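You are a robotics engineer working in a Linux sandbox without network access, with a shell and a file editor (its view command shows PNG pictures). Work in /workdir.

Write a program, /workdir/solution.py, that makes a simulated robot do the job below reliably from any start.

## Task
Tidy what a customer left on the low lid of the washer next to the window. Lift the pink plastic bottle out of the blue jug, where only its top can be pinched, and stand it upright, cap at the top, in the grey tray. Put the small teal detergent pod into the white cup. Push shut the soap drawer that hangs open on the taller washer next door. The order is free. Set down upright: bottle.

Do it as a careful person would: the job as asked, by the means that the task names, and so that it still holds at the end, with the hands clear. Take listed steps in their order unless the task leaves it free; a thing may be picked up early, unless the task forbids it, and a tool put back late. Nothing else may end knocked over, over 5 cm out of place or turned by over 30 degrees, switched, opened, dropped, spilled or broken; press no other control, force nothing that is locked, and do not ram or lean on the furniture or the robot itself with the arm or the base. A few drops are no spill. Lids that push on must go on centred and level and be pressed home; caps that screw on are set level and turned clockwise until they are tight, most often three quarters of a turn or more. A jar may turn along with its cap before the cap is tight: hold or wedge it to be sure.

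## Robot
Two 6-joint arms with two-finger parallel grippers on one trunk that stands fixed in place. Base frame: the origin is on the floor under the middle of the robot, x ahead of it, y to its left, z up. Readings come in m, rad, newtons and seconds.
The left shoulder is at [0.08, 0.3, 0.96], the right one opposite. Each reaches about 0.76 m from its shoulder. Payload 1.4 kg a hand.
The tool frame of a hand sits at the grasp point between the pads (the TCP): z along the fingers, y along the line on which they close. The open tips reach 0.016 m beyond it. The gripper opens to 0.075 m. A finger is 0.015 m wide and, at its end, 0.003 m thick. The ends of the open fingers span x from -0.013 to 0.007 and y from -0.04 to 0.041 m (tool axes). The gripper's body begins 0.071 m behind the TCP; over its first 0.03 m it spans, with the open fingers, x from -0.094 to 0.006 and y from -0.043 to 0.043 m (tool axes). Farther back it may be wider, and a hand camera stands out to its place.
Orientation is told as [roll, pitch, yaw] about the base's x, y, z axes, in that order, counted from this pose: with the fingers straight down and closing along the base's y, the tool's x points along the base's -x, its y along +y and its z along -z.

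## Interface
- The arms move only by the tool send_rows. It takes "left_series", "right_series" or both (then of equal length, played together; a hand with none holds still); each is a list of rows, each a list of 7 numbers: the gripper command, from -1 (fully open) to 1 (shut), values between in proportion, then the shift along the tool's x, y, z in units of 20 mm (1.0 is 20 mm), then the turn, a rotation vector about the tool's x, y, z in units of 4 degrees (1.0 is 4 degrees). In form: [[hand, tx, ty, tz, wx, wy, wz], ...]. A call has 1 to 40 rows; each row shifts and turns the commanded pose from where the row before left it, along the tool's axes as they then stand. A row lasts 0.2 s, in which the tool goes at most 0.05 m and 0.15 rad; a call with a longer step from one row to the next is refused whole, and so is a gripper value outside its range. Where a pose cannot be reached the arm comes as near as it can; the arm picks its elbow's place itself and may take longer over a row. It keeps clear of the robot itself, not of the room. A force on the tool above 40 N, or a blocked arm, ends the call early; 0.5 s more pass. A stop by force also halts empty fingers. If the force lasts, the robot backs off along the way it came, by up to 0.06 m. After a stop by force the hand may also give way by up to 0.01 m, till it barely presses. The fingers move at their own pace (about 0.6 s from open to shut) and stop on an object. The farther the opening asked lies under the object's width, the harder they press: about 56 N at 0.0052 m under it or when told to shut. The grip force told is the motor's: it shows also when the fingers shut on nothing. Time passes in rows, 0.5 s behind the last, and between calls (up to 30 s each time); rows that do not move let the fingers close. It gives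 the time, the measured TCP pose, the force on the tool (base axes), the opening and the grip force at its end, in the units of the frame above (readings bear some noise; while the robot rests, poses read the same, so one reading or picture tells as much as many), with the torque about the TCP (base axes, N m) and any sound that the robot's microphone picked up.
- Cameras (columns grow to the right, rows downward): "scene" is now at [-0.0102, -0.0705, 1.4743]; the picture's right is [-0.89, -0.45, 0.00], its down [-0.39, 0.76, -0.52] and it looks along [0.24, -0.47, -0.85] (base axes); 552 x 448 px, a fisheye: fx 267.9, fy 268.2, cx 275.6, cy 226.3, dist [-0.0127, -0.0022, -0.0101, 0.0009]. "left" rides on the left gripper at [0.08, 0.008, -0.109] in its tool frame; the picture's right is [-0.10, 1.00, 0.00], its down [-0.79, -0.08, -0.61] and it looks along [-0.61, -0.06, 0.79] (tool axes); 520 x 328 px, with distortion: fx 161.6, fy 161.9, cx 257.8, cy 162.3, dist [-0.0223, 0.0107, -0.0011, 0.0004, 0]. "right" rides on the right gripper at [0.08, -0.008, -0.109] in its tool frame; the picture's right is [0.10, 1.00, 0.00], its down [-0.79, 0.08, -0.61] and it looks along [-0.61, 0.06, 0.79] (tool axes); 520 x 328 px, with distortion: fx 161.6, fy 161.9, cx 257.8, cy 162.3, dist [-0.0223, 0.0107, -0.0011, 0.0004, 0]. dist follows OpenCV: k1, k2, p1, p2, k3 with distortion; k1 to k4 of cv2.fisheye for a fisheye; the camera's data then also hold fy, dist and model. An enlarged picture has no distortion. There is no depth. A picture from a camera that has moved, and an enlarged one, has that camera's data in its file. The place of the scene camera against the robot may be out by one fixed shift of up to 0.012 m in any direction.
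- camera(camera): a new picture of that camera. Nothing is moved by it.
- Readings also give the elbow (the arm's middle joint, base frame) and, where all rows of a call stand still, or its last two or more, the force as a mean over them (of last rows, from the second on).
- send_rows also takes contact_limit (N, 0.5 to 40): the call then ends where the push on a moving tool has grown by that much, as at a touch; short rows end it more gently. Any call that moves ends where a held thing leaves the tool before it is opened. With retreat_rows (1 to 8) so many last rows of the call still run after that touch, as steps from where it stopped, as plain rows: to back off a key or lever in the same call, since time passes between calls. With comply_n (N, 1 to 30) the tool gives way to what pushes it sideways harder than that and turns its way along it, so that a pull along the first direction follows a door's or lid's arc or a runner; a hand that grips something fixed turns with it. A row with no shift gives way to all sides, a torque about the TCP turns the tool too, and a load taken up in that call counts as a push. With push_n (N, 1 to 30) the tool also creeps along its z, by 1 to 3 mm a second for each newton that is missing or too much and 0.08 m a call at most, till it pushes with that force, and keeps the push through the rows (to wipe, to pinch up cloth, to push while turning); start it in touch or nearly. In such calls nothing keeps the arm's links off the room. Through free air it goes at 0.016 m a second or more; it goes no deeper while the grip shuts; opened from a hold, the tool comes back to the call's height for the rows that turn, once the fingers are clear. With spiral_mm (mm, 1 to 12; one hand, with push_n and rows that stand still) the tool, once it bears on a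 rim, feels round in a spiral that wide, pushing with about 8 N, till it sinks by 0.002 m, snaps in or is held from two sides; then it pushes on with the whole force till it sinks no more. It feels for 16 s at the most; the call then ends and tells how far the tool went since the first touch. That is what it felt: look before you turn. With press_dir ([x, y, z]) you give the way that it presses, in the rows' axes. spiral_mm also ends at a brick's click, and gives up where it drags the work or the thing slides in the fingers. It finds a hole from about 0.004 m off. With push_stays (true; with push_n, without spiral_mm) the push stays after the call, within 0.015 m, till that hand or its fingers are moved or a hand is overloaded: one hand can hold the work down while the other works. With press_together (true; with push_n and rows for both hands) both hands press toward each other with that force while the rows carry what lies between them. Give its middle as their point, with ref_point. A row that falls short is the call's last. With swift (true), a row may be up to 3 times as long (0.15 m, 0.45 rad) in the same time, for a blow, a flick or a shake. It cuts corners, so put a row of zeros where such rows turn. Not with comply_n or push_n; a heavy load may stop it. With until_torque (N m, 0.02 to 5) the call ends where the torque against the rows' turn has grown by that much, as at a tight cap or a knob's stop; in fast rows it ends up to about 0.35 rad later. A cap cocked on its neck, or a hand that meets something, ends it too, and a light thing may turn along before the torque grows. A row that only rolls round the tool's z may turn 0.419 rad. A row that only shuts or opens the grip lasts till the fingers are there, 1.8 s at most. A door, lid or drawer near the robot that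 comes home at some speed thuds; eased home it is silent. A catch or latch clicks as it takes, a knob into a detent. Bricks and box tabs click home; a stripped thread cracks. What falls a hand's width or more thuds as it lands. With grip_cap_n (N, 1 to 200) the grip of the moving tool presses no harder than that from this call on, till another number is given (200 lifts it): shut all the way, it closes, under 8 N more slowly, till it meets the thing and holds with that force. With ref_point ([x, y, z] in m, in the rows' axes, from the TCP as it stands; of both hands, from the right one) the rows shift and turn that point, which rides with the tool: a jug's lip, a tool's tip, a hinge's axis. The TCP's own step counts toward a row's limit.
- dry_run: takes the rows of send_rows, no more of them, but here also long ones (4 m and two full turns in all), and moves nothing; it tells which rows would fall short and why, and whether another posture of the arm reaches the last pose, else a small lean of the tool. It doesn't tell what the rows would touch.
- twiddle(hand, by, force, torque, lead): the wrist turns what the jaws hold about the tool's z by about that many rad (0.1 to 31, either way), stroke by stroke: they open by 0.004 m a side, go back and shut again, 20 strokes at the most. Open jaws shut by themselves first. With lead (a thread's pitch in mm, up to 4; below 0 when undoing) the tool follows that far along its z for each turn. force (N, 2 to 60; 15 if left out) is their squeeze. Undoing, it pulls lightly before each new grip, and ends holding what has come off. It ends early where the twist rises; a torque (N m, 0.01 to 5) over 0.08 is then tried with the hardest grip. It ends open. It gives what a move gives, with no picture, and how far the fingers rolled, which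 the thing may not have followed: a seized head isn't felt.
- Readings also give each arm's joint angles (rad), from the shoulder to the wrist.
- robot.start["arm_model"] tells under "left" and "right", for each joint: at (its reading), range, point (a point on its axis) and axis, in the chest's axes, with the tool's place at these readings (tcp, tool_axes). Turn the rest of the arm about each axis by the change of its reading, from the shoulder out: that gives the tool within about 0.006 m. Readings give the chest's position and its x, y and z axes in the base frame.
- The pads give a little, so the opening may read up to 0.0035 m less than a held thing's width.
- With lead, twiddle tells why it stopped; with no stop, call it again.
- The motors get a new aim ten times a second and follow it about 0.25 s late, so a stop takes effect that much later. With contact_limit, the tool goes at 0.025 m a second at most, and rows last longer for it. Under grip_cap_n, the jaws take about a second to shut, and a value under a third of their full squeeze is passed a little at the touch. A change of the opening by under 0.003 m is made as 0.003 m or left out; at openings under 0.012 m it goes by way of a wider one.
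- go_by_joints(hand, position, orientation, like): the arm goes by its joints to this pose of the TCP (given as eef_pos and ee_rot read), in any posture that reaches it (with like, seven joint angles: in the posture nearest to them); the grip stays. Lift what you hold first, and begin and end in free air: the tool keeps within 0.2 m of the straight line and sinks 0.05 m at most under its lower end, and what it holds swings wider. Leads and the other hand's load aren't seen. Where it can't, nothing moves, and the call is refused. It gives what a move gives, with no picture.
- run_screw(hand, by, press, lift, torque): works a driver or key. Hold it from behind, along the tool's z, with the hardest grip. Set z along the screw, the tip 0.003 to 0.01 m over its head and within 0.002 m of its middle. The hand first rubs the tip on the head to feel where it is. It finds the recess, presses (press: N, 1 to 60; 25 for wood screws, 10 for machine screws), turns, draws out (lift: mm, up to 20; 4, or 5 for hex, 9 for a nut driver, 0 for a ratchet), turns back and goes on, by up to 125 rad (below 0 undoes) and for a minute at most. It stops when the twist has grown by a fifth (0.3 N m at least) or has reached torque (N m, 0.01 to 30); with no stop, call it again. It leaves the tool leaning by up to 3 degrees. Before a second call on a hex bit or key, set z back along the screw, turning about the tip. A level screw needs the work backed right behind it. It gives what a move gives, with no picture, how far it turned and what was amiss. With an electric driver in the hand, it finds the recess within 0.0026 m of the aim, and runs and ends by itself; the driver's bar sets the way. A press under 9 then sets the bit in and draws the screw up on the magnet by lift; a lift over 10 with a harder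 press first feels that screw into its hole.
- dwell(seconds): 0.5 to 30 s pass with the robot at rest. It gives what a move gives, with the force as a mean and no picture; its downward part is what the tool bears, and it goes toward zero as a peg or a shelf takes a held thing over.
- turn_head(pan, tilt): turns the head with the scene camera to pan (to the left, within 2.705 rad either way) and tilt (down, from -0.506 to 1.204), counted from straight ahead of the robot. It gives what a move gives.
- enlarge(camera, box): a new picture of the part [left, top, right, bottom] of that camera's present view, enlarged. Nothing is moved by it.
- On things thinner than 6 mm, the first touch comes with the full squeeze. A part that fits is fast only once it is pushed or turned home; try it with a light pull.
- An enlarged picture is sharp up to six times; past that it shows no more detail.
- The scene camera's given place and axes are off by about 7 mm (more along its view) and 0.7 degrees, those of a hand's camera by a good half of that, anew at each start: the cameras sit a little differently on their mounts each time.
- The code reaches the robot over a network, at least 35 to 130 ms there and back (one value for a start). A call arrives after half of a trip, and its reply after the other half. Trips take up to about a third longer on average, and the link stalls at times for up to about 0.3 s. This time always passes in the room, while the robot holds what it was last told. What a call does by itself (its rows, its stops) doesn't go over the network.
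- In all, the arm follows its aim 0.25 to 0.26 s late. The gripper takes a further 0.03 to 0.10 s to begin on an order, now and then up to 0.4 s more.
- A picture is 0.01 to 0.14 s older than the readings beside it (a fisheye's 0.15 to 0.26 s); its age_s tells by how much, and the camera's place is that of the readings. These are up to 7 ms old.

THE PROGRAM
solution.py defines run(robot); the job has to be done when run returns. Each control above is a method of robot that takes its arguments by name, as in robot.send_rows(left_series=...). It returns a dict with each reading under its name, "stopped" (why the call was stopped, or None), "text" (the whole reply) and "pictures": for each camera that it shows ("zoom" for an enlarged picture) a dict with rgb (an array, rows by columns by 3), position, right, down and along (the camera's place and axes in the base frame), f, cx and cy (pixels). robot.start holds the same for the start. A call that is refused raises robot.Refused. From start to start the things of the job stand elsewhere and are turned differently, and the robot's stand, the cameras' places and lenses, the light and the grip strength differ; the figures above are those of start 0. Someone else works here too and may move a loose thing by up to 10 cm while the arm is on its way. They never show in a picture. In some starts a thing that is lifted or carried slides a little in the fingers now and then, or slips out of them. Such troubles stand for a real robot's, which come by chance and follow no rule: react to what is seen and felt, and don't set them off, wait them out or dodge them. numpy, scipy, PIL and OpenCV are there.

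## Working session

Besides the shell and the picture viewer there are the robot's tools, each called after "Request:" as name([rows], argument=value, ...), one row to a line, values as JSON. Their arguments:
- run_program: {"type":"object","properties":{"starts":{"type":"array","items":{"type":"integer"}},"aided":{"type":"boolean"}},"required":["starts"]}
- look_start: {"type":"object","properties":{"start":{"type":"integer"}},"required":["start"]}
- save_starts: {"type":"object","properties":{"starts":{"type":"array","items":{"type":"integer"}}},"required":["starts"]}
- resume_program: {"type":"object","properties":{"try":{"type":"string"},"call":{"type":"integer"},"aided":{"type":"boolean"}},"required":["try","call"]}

Start 0 reads:
time: 0.0
left_eef_pos: [0.3965, 0.3033, 0.8856]
left_ee_rot: [0.012, 0.0, 0.0]
left_force: [-1.3, 0.1, 0.6]
left_torque: [-0.02, 0.02, 0.0]
left_grip_width: 0.075
left_finger_force: 0.0
left_joint angles: [-0.003, 0.464, 0.0, 1.628, 1.049, 1.583, -0.003]
left_elbow: [0.1978, 0.301, 1.1958]
right_eef_pos: [0.3974, -0.3016, 0.8842]
right_ee_rot: [0.0, -0.002, 0.002]
right_force: [0.0, 0.1, -0.2]
right_torque: [0.03, 0.0, -0.01]
right_grip_width: 0.075
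right_finger_force: 0.1
right_joint angles: [-0.003, 0.468, 0.0, 1.628, 1.044, 1.571, -0.005]
right_elbow: [0.199, -0.2999, 1.1962]
chest position: [0.0001, 0.0, 0.9599]
chest axes: [[1.0, 0.0, 0.0], [0.0, 1.0, 0.0], [0.0, 0.0, 1.0]]
head pan, tilt: [-1.101, 1.019]
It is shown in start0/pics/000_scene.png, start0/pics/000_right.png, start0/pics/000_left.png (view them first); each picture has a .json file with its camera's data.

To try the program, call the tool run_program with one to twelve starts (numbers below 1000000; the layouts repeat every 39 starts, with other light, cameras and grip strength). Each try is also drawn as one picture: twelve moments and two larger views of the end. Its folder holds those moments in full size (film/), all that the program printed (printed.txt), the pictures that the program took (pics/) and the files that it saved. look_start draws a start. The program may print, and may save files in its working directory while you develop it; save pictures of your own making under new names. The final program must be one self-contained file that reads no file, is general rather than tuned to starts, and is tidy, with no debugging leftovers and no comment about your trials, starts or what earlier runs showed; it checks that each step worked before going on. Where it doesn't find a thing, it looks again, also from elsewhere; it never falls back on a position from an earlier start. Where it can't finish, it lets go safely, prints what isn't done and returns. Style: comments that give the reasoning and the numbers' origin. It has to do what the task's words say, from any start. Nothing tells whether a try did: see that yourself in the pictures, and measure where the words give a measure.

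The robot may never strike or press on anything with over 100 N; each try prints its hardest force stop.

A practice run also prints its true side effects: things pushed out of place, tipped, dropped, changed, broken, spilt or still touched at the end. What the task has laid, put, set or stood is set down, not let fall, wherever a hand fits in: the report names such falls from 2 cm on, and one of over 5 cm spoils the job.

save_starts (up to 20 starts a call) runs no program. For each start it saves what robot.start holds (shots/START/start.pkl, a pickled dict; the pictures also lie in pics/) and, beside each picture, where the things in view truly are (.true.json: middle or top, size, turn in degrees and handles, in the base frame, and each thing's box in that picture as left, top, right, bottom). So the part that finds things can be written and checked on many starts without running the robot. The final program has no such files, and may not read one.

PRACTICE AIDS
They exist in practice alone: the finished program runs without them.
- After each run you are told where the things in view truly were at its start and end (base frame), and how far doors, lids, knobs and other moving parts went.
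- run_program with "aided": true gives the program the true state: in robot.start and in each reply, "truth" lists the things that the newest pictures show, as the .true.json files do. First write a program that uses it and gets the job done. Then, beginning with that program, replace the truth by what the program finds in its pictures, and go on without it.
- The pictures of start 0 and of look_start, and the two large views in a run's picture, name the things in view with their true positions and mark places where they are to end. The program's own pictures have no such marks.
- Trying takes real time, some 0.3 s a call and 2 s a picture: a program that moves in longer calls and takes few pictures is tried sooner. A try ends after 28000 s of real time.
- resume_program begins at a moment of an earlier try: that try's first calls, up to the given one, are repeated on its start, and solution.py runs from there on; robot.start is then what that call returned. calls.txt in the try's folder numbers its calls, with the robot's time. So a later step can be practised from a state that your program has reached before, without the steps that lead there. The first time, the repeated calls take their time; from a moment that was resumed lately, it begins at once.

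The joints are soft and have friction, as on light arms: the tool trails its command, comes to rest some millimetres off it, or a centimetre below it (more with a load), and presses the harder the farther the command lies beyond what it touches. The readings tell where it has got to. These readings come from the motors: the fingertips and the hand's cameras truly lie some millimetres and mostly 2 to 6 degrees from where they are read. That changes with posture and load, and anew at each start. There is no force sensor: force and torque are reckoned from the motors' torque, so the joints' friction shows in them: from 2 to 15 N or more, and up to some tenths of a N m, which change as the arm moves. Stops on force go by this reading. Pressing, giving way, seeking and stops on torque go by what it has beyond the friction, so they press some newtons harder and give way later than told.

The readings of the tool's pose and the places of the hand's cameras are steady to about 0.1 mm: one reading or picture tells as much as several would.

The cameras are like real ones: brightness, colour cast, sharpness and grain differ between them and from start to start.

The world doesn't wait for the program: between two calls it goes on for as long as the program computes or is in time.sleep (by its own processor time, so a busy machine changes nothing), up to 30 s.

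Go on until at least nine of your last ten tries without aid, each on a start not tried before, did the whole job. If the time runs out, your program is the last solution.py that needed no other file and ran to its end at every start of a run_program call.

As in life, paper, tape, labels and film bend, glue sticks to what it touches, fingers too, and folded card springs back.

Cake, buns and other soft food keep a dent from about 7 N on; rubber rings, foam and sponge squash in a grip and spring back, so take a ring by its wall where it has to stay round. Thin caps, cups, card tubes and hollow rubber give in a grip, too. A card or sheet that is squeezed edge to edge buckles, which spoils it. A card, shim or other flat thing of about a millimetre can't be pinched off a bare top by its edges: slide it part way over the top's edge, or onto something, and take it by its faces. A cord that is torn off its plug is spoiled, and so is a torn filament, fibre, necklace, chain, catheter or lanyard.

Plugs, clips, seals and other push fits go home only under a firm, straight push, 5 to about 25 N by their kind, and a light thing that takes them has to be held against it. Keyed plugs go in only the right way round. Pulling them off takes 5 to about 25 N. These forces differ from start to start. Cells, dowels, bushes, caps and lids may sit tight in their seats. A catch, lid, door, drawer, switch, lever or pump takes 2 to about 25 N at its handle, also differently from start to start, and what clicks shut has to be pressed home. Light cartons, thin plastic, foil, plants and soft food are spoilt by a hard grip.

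```bash
cd /workdir; ls -laR . | head -50; cat start0/pics/*.json; nproc; python3 -c "import cv2,scipy,numpy;print(cv2.__version__,scipy.__version__,numpy.__version__)"; pip list 2>/dev/null
```

```text
.:
total 16
drwxr-xr-x  4 agent agent 4096 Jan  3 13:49 .
drwxr-xr-x 22 root  root  4096 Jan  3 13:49 ..
drwxr-xr-x  2 agent agent 4096 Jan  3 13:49 pics
drwxr-xr-x  3 agent agent 4096 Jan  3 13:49 start0

./pics:
total 8
drwxr-xr-x 2 agent agent 4096 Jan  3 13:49 .
drwxr-xr-x 4 agent agent 4096 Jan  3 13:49 ..

./start0:
total 12
drwxr-xr-x 3 agent agent 4096 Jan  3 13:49 .
drwxr-xr-x 4 agent agent 4096 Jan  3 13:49 ..
drwxr-xr-x 2 agent agent 4096 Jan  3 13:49 pics

./start0/pics:
total 944
drwxr-xr-x 2 agent agent   4096 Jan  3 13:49 .
drwxr-xr-x 3 agent agent   4096 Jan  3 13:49 ..
-rw-r--r-- 1 agent agent    276 Jan  1  1970 000_left.json
-rw-r--r-- 1 agent agent 253854 Jan  1  1970 000_left.png
-rw-r--r-- 1 agent agent    275 Jan  1  1970 000_right.json
-rw-r--r-- 1 agent agent 290862 Jan  1  1970 000_right.png
-rw-r--r-- 1 agent agent    279 Jan  1  1970 000_scene.json
-rw-r--r-- 1 agent agent 393677 Jan  1  1970 000_scene.png
{"position": [0.3163, 0.31, 0.9954], "right": [0.0976, 0.9952, 0.0103], "down": [0.7882, -0.0837, 0.6097], "along": [0.6076, -0.0513, -0.7926], "f": 161.6, "cx": 257.8, "cy": 162.3, "fy": 161.9, "dist": [-0.0223, 0.0107, -0.0011, 0.0004, 0], "model": "radial", "age_s": 0.036}{"position": [0.3173, -0.3095, 0.9937], "right": [-0.0986, 0.9951, -0.0003], "down": [0.7871, 0.0782, 0.6118], "along": [0.6088, 0.06, -0.791], "f": 161.6, "cx": 257.8, "cy": 162.3, "fy": 161.9, "dist": [-0.0223, 0.0107, -0.0011, 0.0004, 0], "model": "radial", "age_s": 0.03}{"position": [-0.0102, -0.0705, 1.4743], "right": [-0.8917, -0.4526, 0.0], "down": [-0.3854, 0.7594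, -0.5242], "along": [0.2372, -0.4674, -0.8516], "f": 267.9, "cx": 275.6, "cy": 226.3, "fy": 268.2, "dist": [-0.0127, -0.0022, -0.0101, 0.0009], "model": "fisheye", "age_s": 0.251}2
4.12.0 1.16.1 2.3.5
```

View /workdir/start0/pics/000_scene.png

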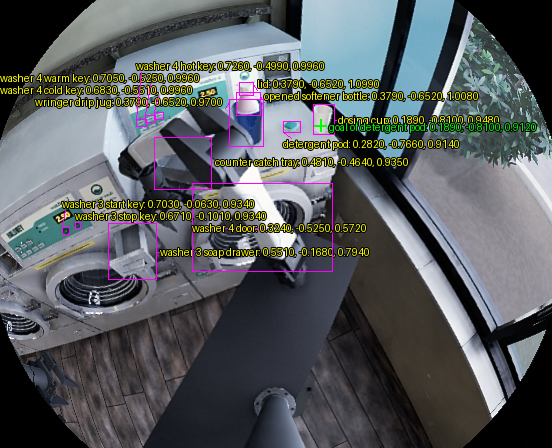

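View /workdir/start0/pics/000_right.png

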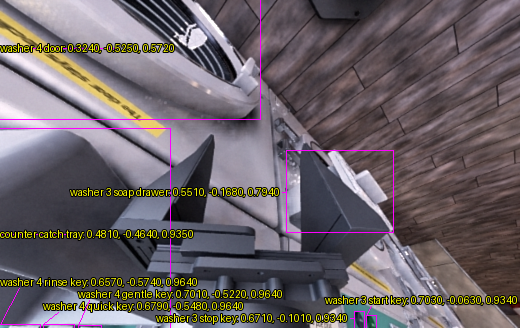

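View /workdir/start0/pics/000_left.png

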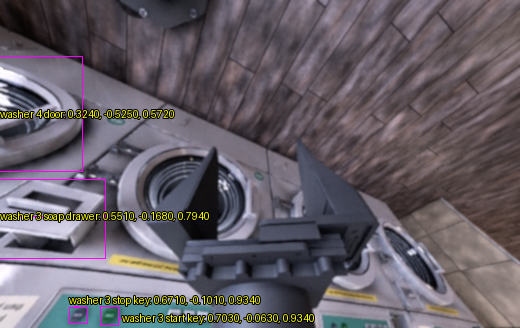

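Request:
save_starts(starts=[0,1,2,3,4,5,6,7,8,9,10,11,12,13,14,15,16,17,18,19])

```text
shots/0: start.pkl, pics/000_scene.true.json, pics/000_right.true.json, pics/000_left.true.json
shots/1: start.pkl, pics/000_scene.true.json, pics/000_right.true.json, pics/000_left.true.json
shots/2: start.pkl, pics/000_scene.true.json, pics/000_right.true.json, pics/000_left.true.json
shots/3: start.pkl, pics/000_scene.true.json, pics/000_right.true.json, pics/000_left.true.json
shots/4: start.pkl, pics/000_scene.true.json, pics/000_right.true.json, pics/000_left.true.json
shots/5: start.pkl, pics/000_scene.true.json, pics/000_right.true.json, pics/000_left.true.json
shots/6: start.pkl, pics/000_scene.true.json, pics/000_right.true.json, pics/000_left.true.json
shots/7: start.pkl, pics/000_scene.true.json, pics/000_right.true.json, pics/000_left.true.json
shots/8: start.pkl, pics/000_scene.true.json, pics/000_right.true.json, pics/000_left.true.json
shots/9: start.pkl, pics/000_scene.true.json, pics/000_right.true.json, pics/000_left.true.json
shots/10: start.pkl, pics/000_scene.true.json, pics/000_right.true.json, pics/000_left.true.json
shots/11: start.pkl, pics/000_scene.true.json, pics/000_right.true.json, pics/000_left.true.json
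shots/12: start.pkl, pics/000_scene.true.json, pics/000_right.true.json, pics/000_left.true.json
shots/13: start.pkl, pics/000_scene.true.json, pics/000_right.true.json, pics/000_left.true.json
shots/14: start.pkl, pics/000_scene.true.json, pics/000_right.true.json, pics/000_left.true.json
shots/15: start.pkl, pics/000_scene.true.json, pics/000_right.true.json, pics/000_left.true.json
shots/16: start.pkl, pics/000_scene.true.json, pics/000_right.true.json, pics/000_left.true.json
shots/17: start.pkl, pics/000_scene.true.json, pics/000_right.true.json, pics/000_left.true.json
shots/18: start.pkl, pics/000_scene.true.json, pics/000_right.true.json, pics/000_left.true.json
shots/19: start.pkl, pics/000_scene.true.json, pics/000_right.true.json, pics/000_left.true.json
```

Request:
look_start(start=1)

```text
time: 0.0
left_eef_pos: [0.3975, 0.3004, 0.8858]
left_ee_rot: [-0.005, -0.004, -0.004]
left_force: [0.2, -0.8, 0.2]
left_torque: [-0.04, -0.03, 0.01]
left_grip_width: 0.0752
left_finger_force: 0.2
left_joint angles: [-0.003, 0.464, 0.0, 1.627, 1.047, 1.566, -0.007]
left_elbow: [0.1981, 0.3, 1.1961]
right_eef_pos: [0.1598, -0.5379, 0.8835]
right_ee_rot: [0.009, 0.004, -0.002]
right_force: [0.3, 0.4, -0.5]
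right_torque: [-0.01, -0.01, 0.01]
right_grip_width: 0.0752
right_finger_force: 0.1
right_joint angles: [-1.028, 0.106, 0.0, 2.107, 0.937, 1.569, -1.028]
right_elbow: [0.085, -0.3411, 1.2232]
chest position: [-0.0, -0.0001, 0.9598]
chest axes: [[1.0, 0.0, 0.0], [0.0, 1.0, 0.0], [0.0, 0.0, 1.0]]
head pan, tilt: [-0.789, 0.74]
pictures: runs/002_start1/pics/000_scene.png, runs/002_start1/pics/000_right.png, runs/002_start1/pics/000_left.png
```

```bash
cd /workdir; ls shots/0 shots/0/pics; cat shots/0/pics/000_scene.true.json; echo; python3 -c "
import pickle
d=pickle.load(open('shots/0/start.pkl','rb'))
for k,v in d.items():
    if k=='pictures':
        for c,p in v.items(): print(c,{a:(b.shape if a=='rgb' else b) for a,b in p.items()})
    else: print(k,repr(v))
"
```

```text
shots/0:
pics
start.pkl

shots/0/pics:
000_left.json
000_left.png
000_left.true.json
000_right.json
000_right.png
000_right.true.json
000_scene.json
000_scene.png
000_scene.true.json
{"time_s": 0.0, "things": [{"name": "opened softener bottle", "centre": [0.379, -0.652, 1.008], "size": [0.068, 0.068, 0.198], "yaw": -129.0, "tilt": 0, "foot_top_z": [0.909, 1.107], "box": [236, 92, 260, 115]}, {"name": "counter catch tray", "centre": [0.481, -0.464, 0.935], "size": [0.15, 0.19, 0.06], "yaw": -80.0, "tilt": 0, "foot_top_z": [0.905, 0.965], "box": [154, 137, 211, 189]}, {"name": "detergent pod", "centre": [0.282, -0.766, 0.914], "size": [0.043, 0.043, 0.019], "yaw": -93.0, "tilt": 0, "foot_top_z": [0.905, 0.924], "box": [283, 121, 300, 132]}, {"name": "dosing cup", "centre": [0.189, -0.81, 0.948], "size": [0.062, 0.06, 0.085], "yaw": -132.0, "tilt": 0, "foot_top_z": [0.905, 0.99], "box": [313, 104, 334, 134]}, {"name": "washer 3 soap drawer", "centre": [0.551, -0.168, 0.794], "handles": [[0.488, -0.117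, 0.81]], "moves": "slides", "axis": [-0.77, 0.63, 0.0], "now": 0.1, "shut_open": [0.0, 0.15], "box": [108, 223, 156, 279]}, {"name": "washer 3 stop key", "centre": [0.671, -0.101, 0.934], "handles": [[0.669, -0.1, 0.934]], "moves": "slides", "axis": [0.76, -0.63, -0.16], "now": -0.0, "shut_open": [0.0, 0.003], "box": [75, 222, 80, 228]}, {"name": "wringer drip jug", "centre": [0.379, -0.652, 0.97], "size": [0.096, 0.094, 0.13], "yaw": -129.0, "tilt": 0, "foot_top_z": [0.905, 1.035], "box": [229, 99, 263, 146]}, {"name": "washer 4 quick key", "centre": [0.679, -0.548, 0.964], "handles": [[0.677, -0.547, 0.964]], "moves": "slides", "axis": [0.76, -0.63, -0.16], "now": -0.0, "shut_open": [0.0, 0.003]}, {"name": "washer 4 gentle key", "centre": [0.701, -0.522, 0.964], "handles": [[0.699, -0.52, 0.964]], "moves": "slides", "axis": [0.76, -0.63, -0.16], "now": -0.0, "shut_open": [0.0, 0.003]}, {"name": "washer 4 rinse key", "centre": [0.657, -0.574, 0.964], "handles": [[0.656, -0.573, 0.964]], "moves": "slides", "axis": [0.76, -0.63, -0.16], "now": -0.0, "shut_open": [0.0, 0.003]}, {"name": "washer 4 door", "centre": [0.324, -0.525, 0.572], "handles": [[0.38, -0.334, 0.572]], "moves": "turns", "axis": [0.0, 0.0, 1.0], "pivot": [0.097, -0.758, 0.572], "now": 0.0, "shut_open": [0.0, 92.0], "box": [192, 183, 332, 271]}, {"name": "washer 3 start key", "centre": [0.703, -0.063, 0.934], "handles": [[0.701, -0.061, 0.934]], "moves": "slides", "axis": [0.76, -0.63, -0.16], "now": -0.0, "shut_open": [0.0, 0.003], "box": [62, 227, 69, 235]}, {"name": "washer 4 cold key", "centre": [0.683, -0.551, 0.996], "handles": [[0.681, -0.55, 0.997]], "moves": "slides", "axis": [0.76, -0.63, -0.16], "now": -0.0, "shut_open": [0.0, 0.003], "box": [154, 112, 163, 119]}, {"name": "washer 4 warm key",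 "centre": [0.705, -0.525, 0.996], "handles": [[0.703, -0.524, 0.997]], "moves": "slides", "axis": [0.76, -0.63, -0.16], "now": -0.0, "shut_open": [0.0, 0.003], "box": [145, 115, 155, 122]}, {"name": "washer 4 hot key", "centre": [0.726, -0.499, 0.996], "handles": [[0.724, -0.497, 0.997]], "moves": "slides", "axis": [0.76, -0.63, -0.16], "now": -0.0, "shut_open": [0.0, 0.003], "box": [136, 119, 146, 126]}, {"name": "lid", "centre": [0.379, -0.652, 1.099], "size": [0.036, 0.036, 0.022], "yaw": -129.0, "tilt": 0, "foot_top_z": [1.088, 1.11], "box": [239, 82, 253, 95]}]}
stopped None
text 'time: 0.0\nleft_eef_pos: [0.3965, 0.3033, 0.8856]\nleft_ee_rot: [0.012, 0.0, 0.0]\nleft_force: [-1.3, 0.1, 0.6]\nleft_torque: [-0.02, 0.02, 0.0]\nleft_grip_width: 0.075\nleft_finger_force: 0.0\nleft_joint angles: [-0.003, 0.464, 0.0, 1.628, 1.049, 1.583, -0.003]\nleft_elbow: [0.1978, 0.301, 1.1958]\nright_eef_pos: [0.3974, -0.3016, 0.8842]\nright_ee_rot: [0.0, -0.002, 0.002]\nright_force: [0.0, 0.1, -0.2]\nright_torque: [0.03, 0.0, -0.01]\nright_grip_width: 0.075\nright_finger_force: 0.1\nright_joint angles: [-0.003, 0.468, 0.0, 1.628, 1.044, 1.571, -0.005]\nright_elbow: [0.199, -0.2999, 1.1962]\nchest position: [0.0001, 0.0, 0.9599]\nchest axes: [[1.0, 0.0, 0.0], [0.0, 1.0, 0.0], [0.0, 0.0, 1.0]]\nhead pan, tilt: [-1.101, 1.019]'
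time 0.0
left_eef_pos [0.3965, 0.3033, 0.8856]
left_ee_rot [0.012, 0.0, 0.0]
left_force [-1.3, 0.1, 0.6]
left_torque [-0.02, 0.02, 0.0]
left_grip_width 0.075
left_finger_force 0.0
left_joint angles [-0.003, 0.464, 0.0, 1.628, 1.049, 1.583, -0.003]
left_elbow [0.1978, 0.301, 1.1958]
right_eef_pos [0.3974, -0.3016, 0.8842]
right_ee_rot [0.0, -0.002, 0.002]
right_force [0.0, 0.1, -0.2]
right_torque [0.03, 0.0, -0.01]
right_grip_width 0.075
right_finger_force 0.1
right_joint angles [-0.003, 0.468, 0.0, 1.628, 1.044, 1.571, -0.005]
right_elbow [0.199, -0.2999, 1.1962]
chest position [0.0001, 0.0, 0.9599]
chest axes [[1.0, 0.0, 0.0], [0.0, 1.0, 0.0], [0.0, 0.0, 1.0]]
head pan, tilt [-1.101, 1.019]
scene {'position': array([-0.0102, -0.0705,  1.4743]), 'right': array([-0.8917, -0.4526,  0.    ]), 'down': array([-0.3854,  0.7594, -0.5242]), 'along': array([ 0.2372, -0.4674, -0.8516]), 'f': 267.9, 'cx': 275.6, 'cy': 226.3, 'fy': 268.2, 'dist': array([-0.0127, -0.0022, -0.0101,  0.0009]), 'model': 'fisheye', 'age_s': 0.251, 'rgb': (448, 552, 3)}
right {'position': array([ 0.3173, -0.3095,  0.9937]), 'right': array([-9.860e-02,  9.951e-01, -3.000e-04]), 'down': array([0.7871, 0.0782, 0.6118]), 'along': array([ 0.6088,  0.06  , -0.791 ]), 'f': 161.6, 'cx': 257.8, 'cy': 162.3, 'fy': 161.9, 'dist': array([-0.0223,  0.0107, -0.0011,  0.0004,  0.    ]), 'model': 'radial', 'age_s': 0.03, 'rgb': (328, 520, 3)}
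left {'position': array([0.3163, 0.31  , 0.9954]), 'right': array([0.0976, 0.9952, 0.0103]), 'down': array([ 0.7882, -0.0837,  0.6097]), 'along': array([ 0.6076, -0.0513, -0.7926]), 'f': 161.6, 'cx': 257.8, 'cy': 162.3, 'fy': 161.9, 'dist': array([-0.0223,  0.0107, -0.0011,  0.0004,  0.    ]), 'model': 'radial', 'age_s': 0.036, 'rgb': (328, 520, 3)}
arm_model {'left': {'at': [-0.00401, 0.46496, 0.0, 1.62804, 1.04912, 1.58232, -0.00367], 'range': [[-2.58309, 3.01942], [-1.53589, 2.05949], [0.0, 0.0], [0.03491, 3.05433], [-1.53589, 1.53589], [0.03491, 3.10669], [-2.05949, 2.05949]], 'point': [[0.06, 0.3, -0.0409], [0.08, 0.3001, 0.0], [0.08, 0.3001, 0.0], [0.1984, 0.3005, 0.236], [0.4406, 0.3015, 0.1658], [0.4801, 0.3017, 0.0917], [0.4406, 0.302, 0.0565]], 'axis': [[0.0, 0.0, -1.0], [-0.0041, 1.0, 0.0], [0.0, 0.0, 0.0], [-0.0041, 1.0, 0.0], [-0.0041, 1.0, 0.0], [1.0, 0.0041, -0.0006], [0.0006, -0.0116, 0.9999]], 'slides': [False, False, False, False, False, False, False], 'tcp': [0.3965, 0.3034, -0.0745], 'tool_axes': [[-1.0, -0.0004, 0.0006], [-0.0004, 0.9999, 0.0116], [-0.0006, 0.0116, -0.9999]]}, 'right': {'at': [-0.00367, 0.46722, 0.0, 1.62892, 1.04423, 1.57062, -0.00541], 'range': [[-2.58309, 3.01942], [-1.53589, 2.05949], [0.0, 0.0], [0.03491, 3.05433], [-1.53589, 1.53589], [0.03491, 3.10669], [-2.05949, 2.05949]], 'point': [[0.06, -0.3, -0.0409], [0.08, -0.3, 0.0], [0.08, -0.3, 0.0], [0.1989, -0.3005, 0.2357], [0.441, -0.3014, 0.1648], [0.4806, -0.3016, 0.0908], [0.4411, -0.3014, 0.0555]], 'axis': [[0.0, 0.0, 1.0], [0.0037, 1.0, 0.0], [0.0, 0.0, 0.0], [0.0037, 1.0, 0.0], [0.0037, 1.0, 0.0], [-1.0, 0.0037, -0.0014], [0.0014, 0.0002, -1.0]], 'slides': [False, False, False, False, False, False, False], 'tcp': [0.3973, -0.3015, -0.0756], 'tool_axes': [[-1.0, -0.0016, -0.0014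], [-0.0016, 1.0, 0.0002], [0.0014, 0.0002, -1.0]]}}
```

View /workdir/runs/002_start1/pics/000_scene.png

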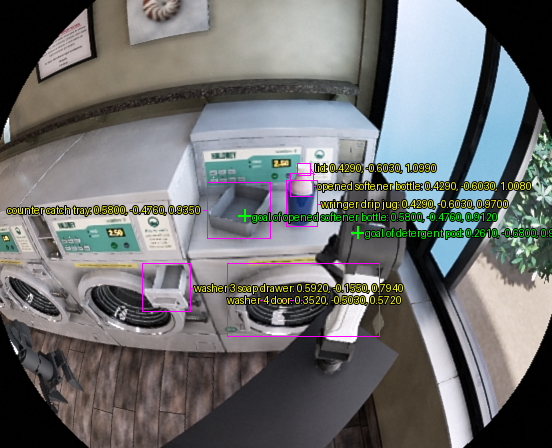

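Request:
save_starts(starts=[20,21,22,23,24,25,26,27,28,29,30,31,32,33,34,35,36,37,38])

```text
shots/20: start.pkl, pics/000_scene.true.json, pics/000_right.true.json, pics/000_left.true.json
shots/21: start.pkl, pics/000_scene.true.json, pics/000_right.true.json, pics/000_left.true.json
shots/22: start.pkl, pics/000_scene.true.json, pics/000_right.true.json, pics/000_left.true.json
shots/23: start.pkl, pics/000_scene.true.json, pics/000_right.true.json, pics/000_left.true.json
shots/24: start.pkl, pics/000_scene.true.json, pics/000_right.true.json, pics/000_left.true.json
shots/25: start.pkl, pics/000_scene.true.json, pics/000_right.true.json, pics/000_left.true.json
shots/26: start.pkl, pics/000_scene.true.json, pics/000_right.true.json, pics/000_left.true.json
shots/27: start.pkl, pics/000_scene.true.json, pics/000_right.true.json, pics/000_left.true.json
shots/28: start.pkl, pics/000_scene.true.json, pics/000_right.true.json, pics/000_left.true.json
shots/29: start.pkl, pics/000_scene.true.json, pics/000_right.true.json, pics/000_left.true.json
shots/30: start.pkl, pics/000_scene.true.json, pics/000_right.true.json, pics/000_left.true.json
shots/31: start.pkl, pics/000_scene.true.json, pics/000_right.true.json, pics/000_left.true.json
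shots/32: start.pkl, pics/000_scene.true.json, pics/000_right.true.json, pics/000_left.true.json
shots/33: start.pkl, pics/000_scene.true.json, pics/000_right.true.json, pics/000_left.true.json
shots/34: start.pkl, pics/000_scene.true.json, pics/000_right.true.json, pics/000_left.true.json
shots/35: start.pkl, pics/000_scene.true.json, pics/000_right.true.json, pics/000_left.true.json
shots/36: start.pkl, pics/000_scene.true.json, pics/000_right.true.json, pics/000_left.true.json
shots/37: start.pkl, pics/000_scene.true.json, pics/000_right.true.json, pics/000_left.true.json
shots/38: start.pkl, pics/000_scene.true.json, pics/000_right.true.json, pics/000_left.true.json
```

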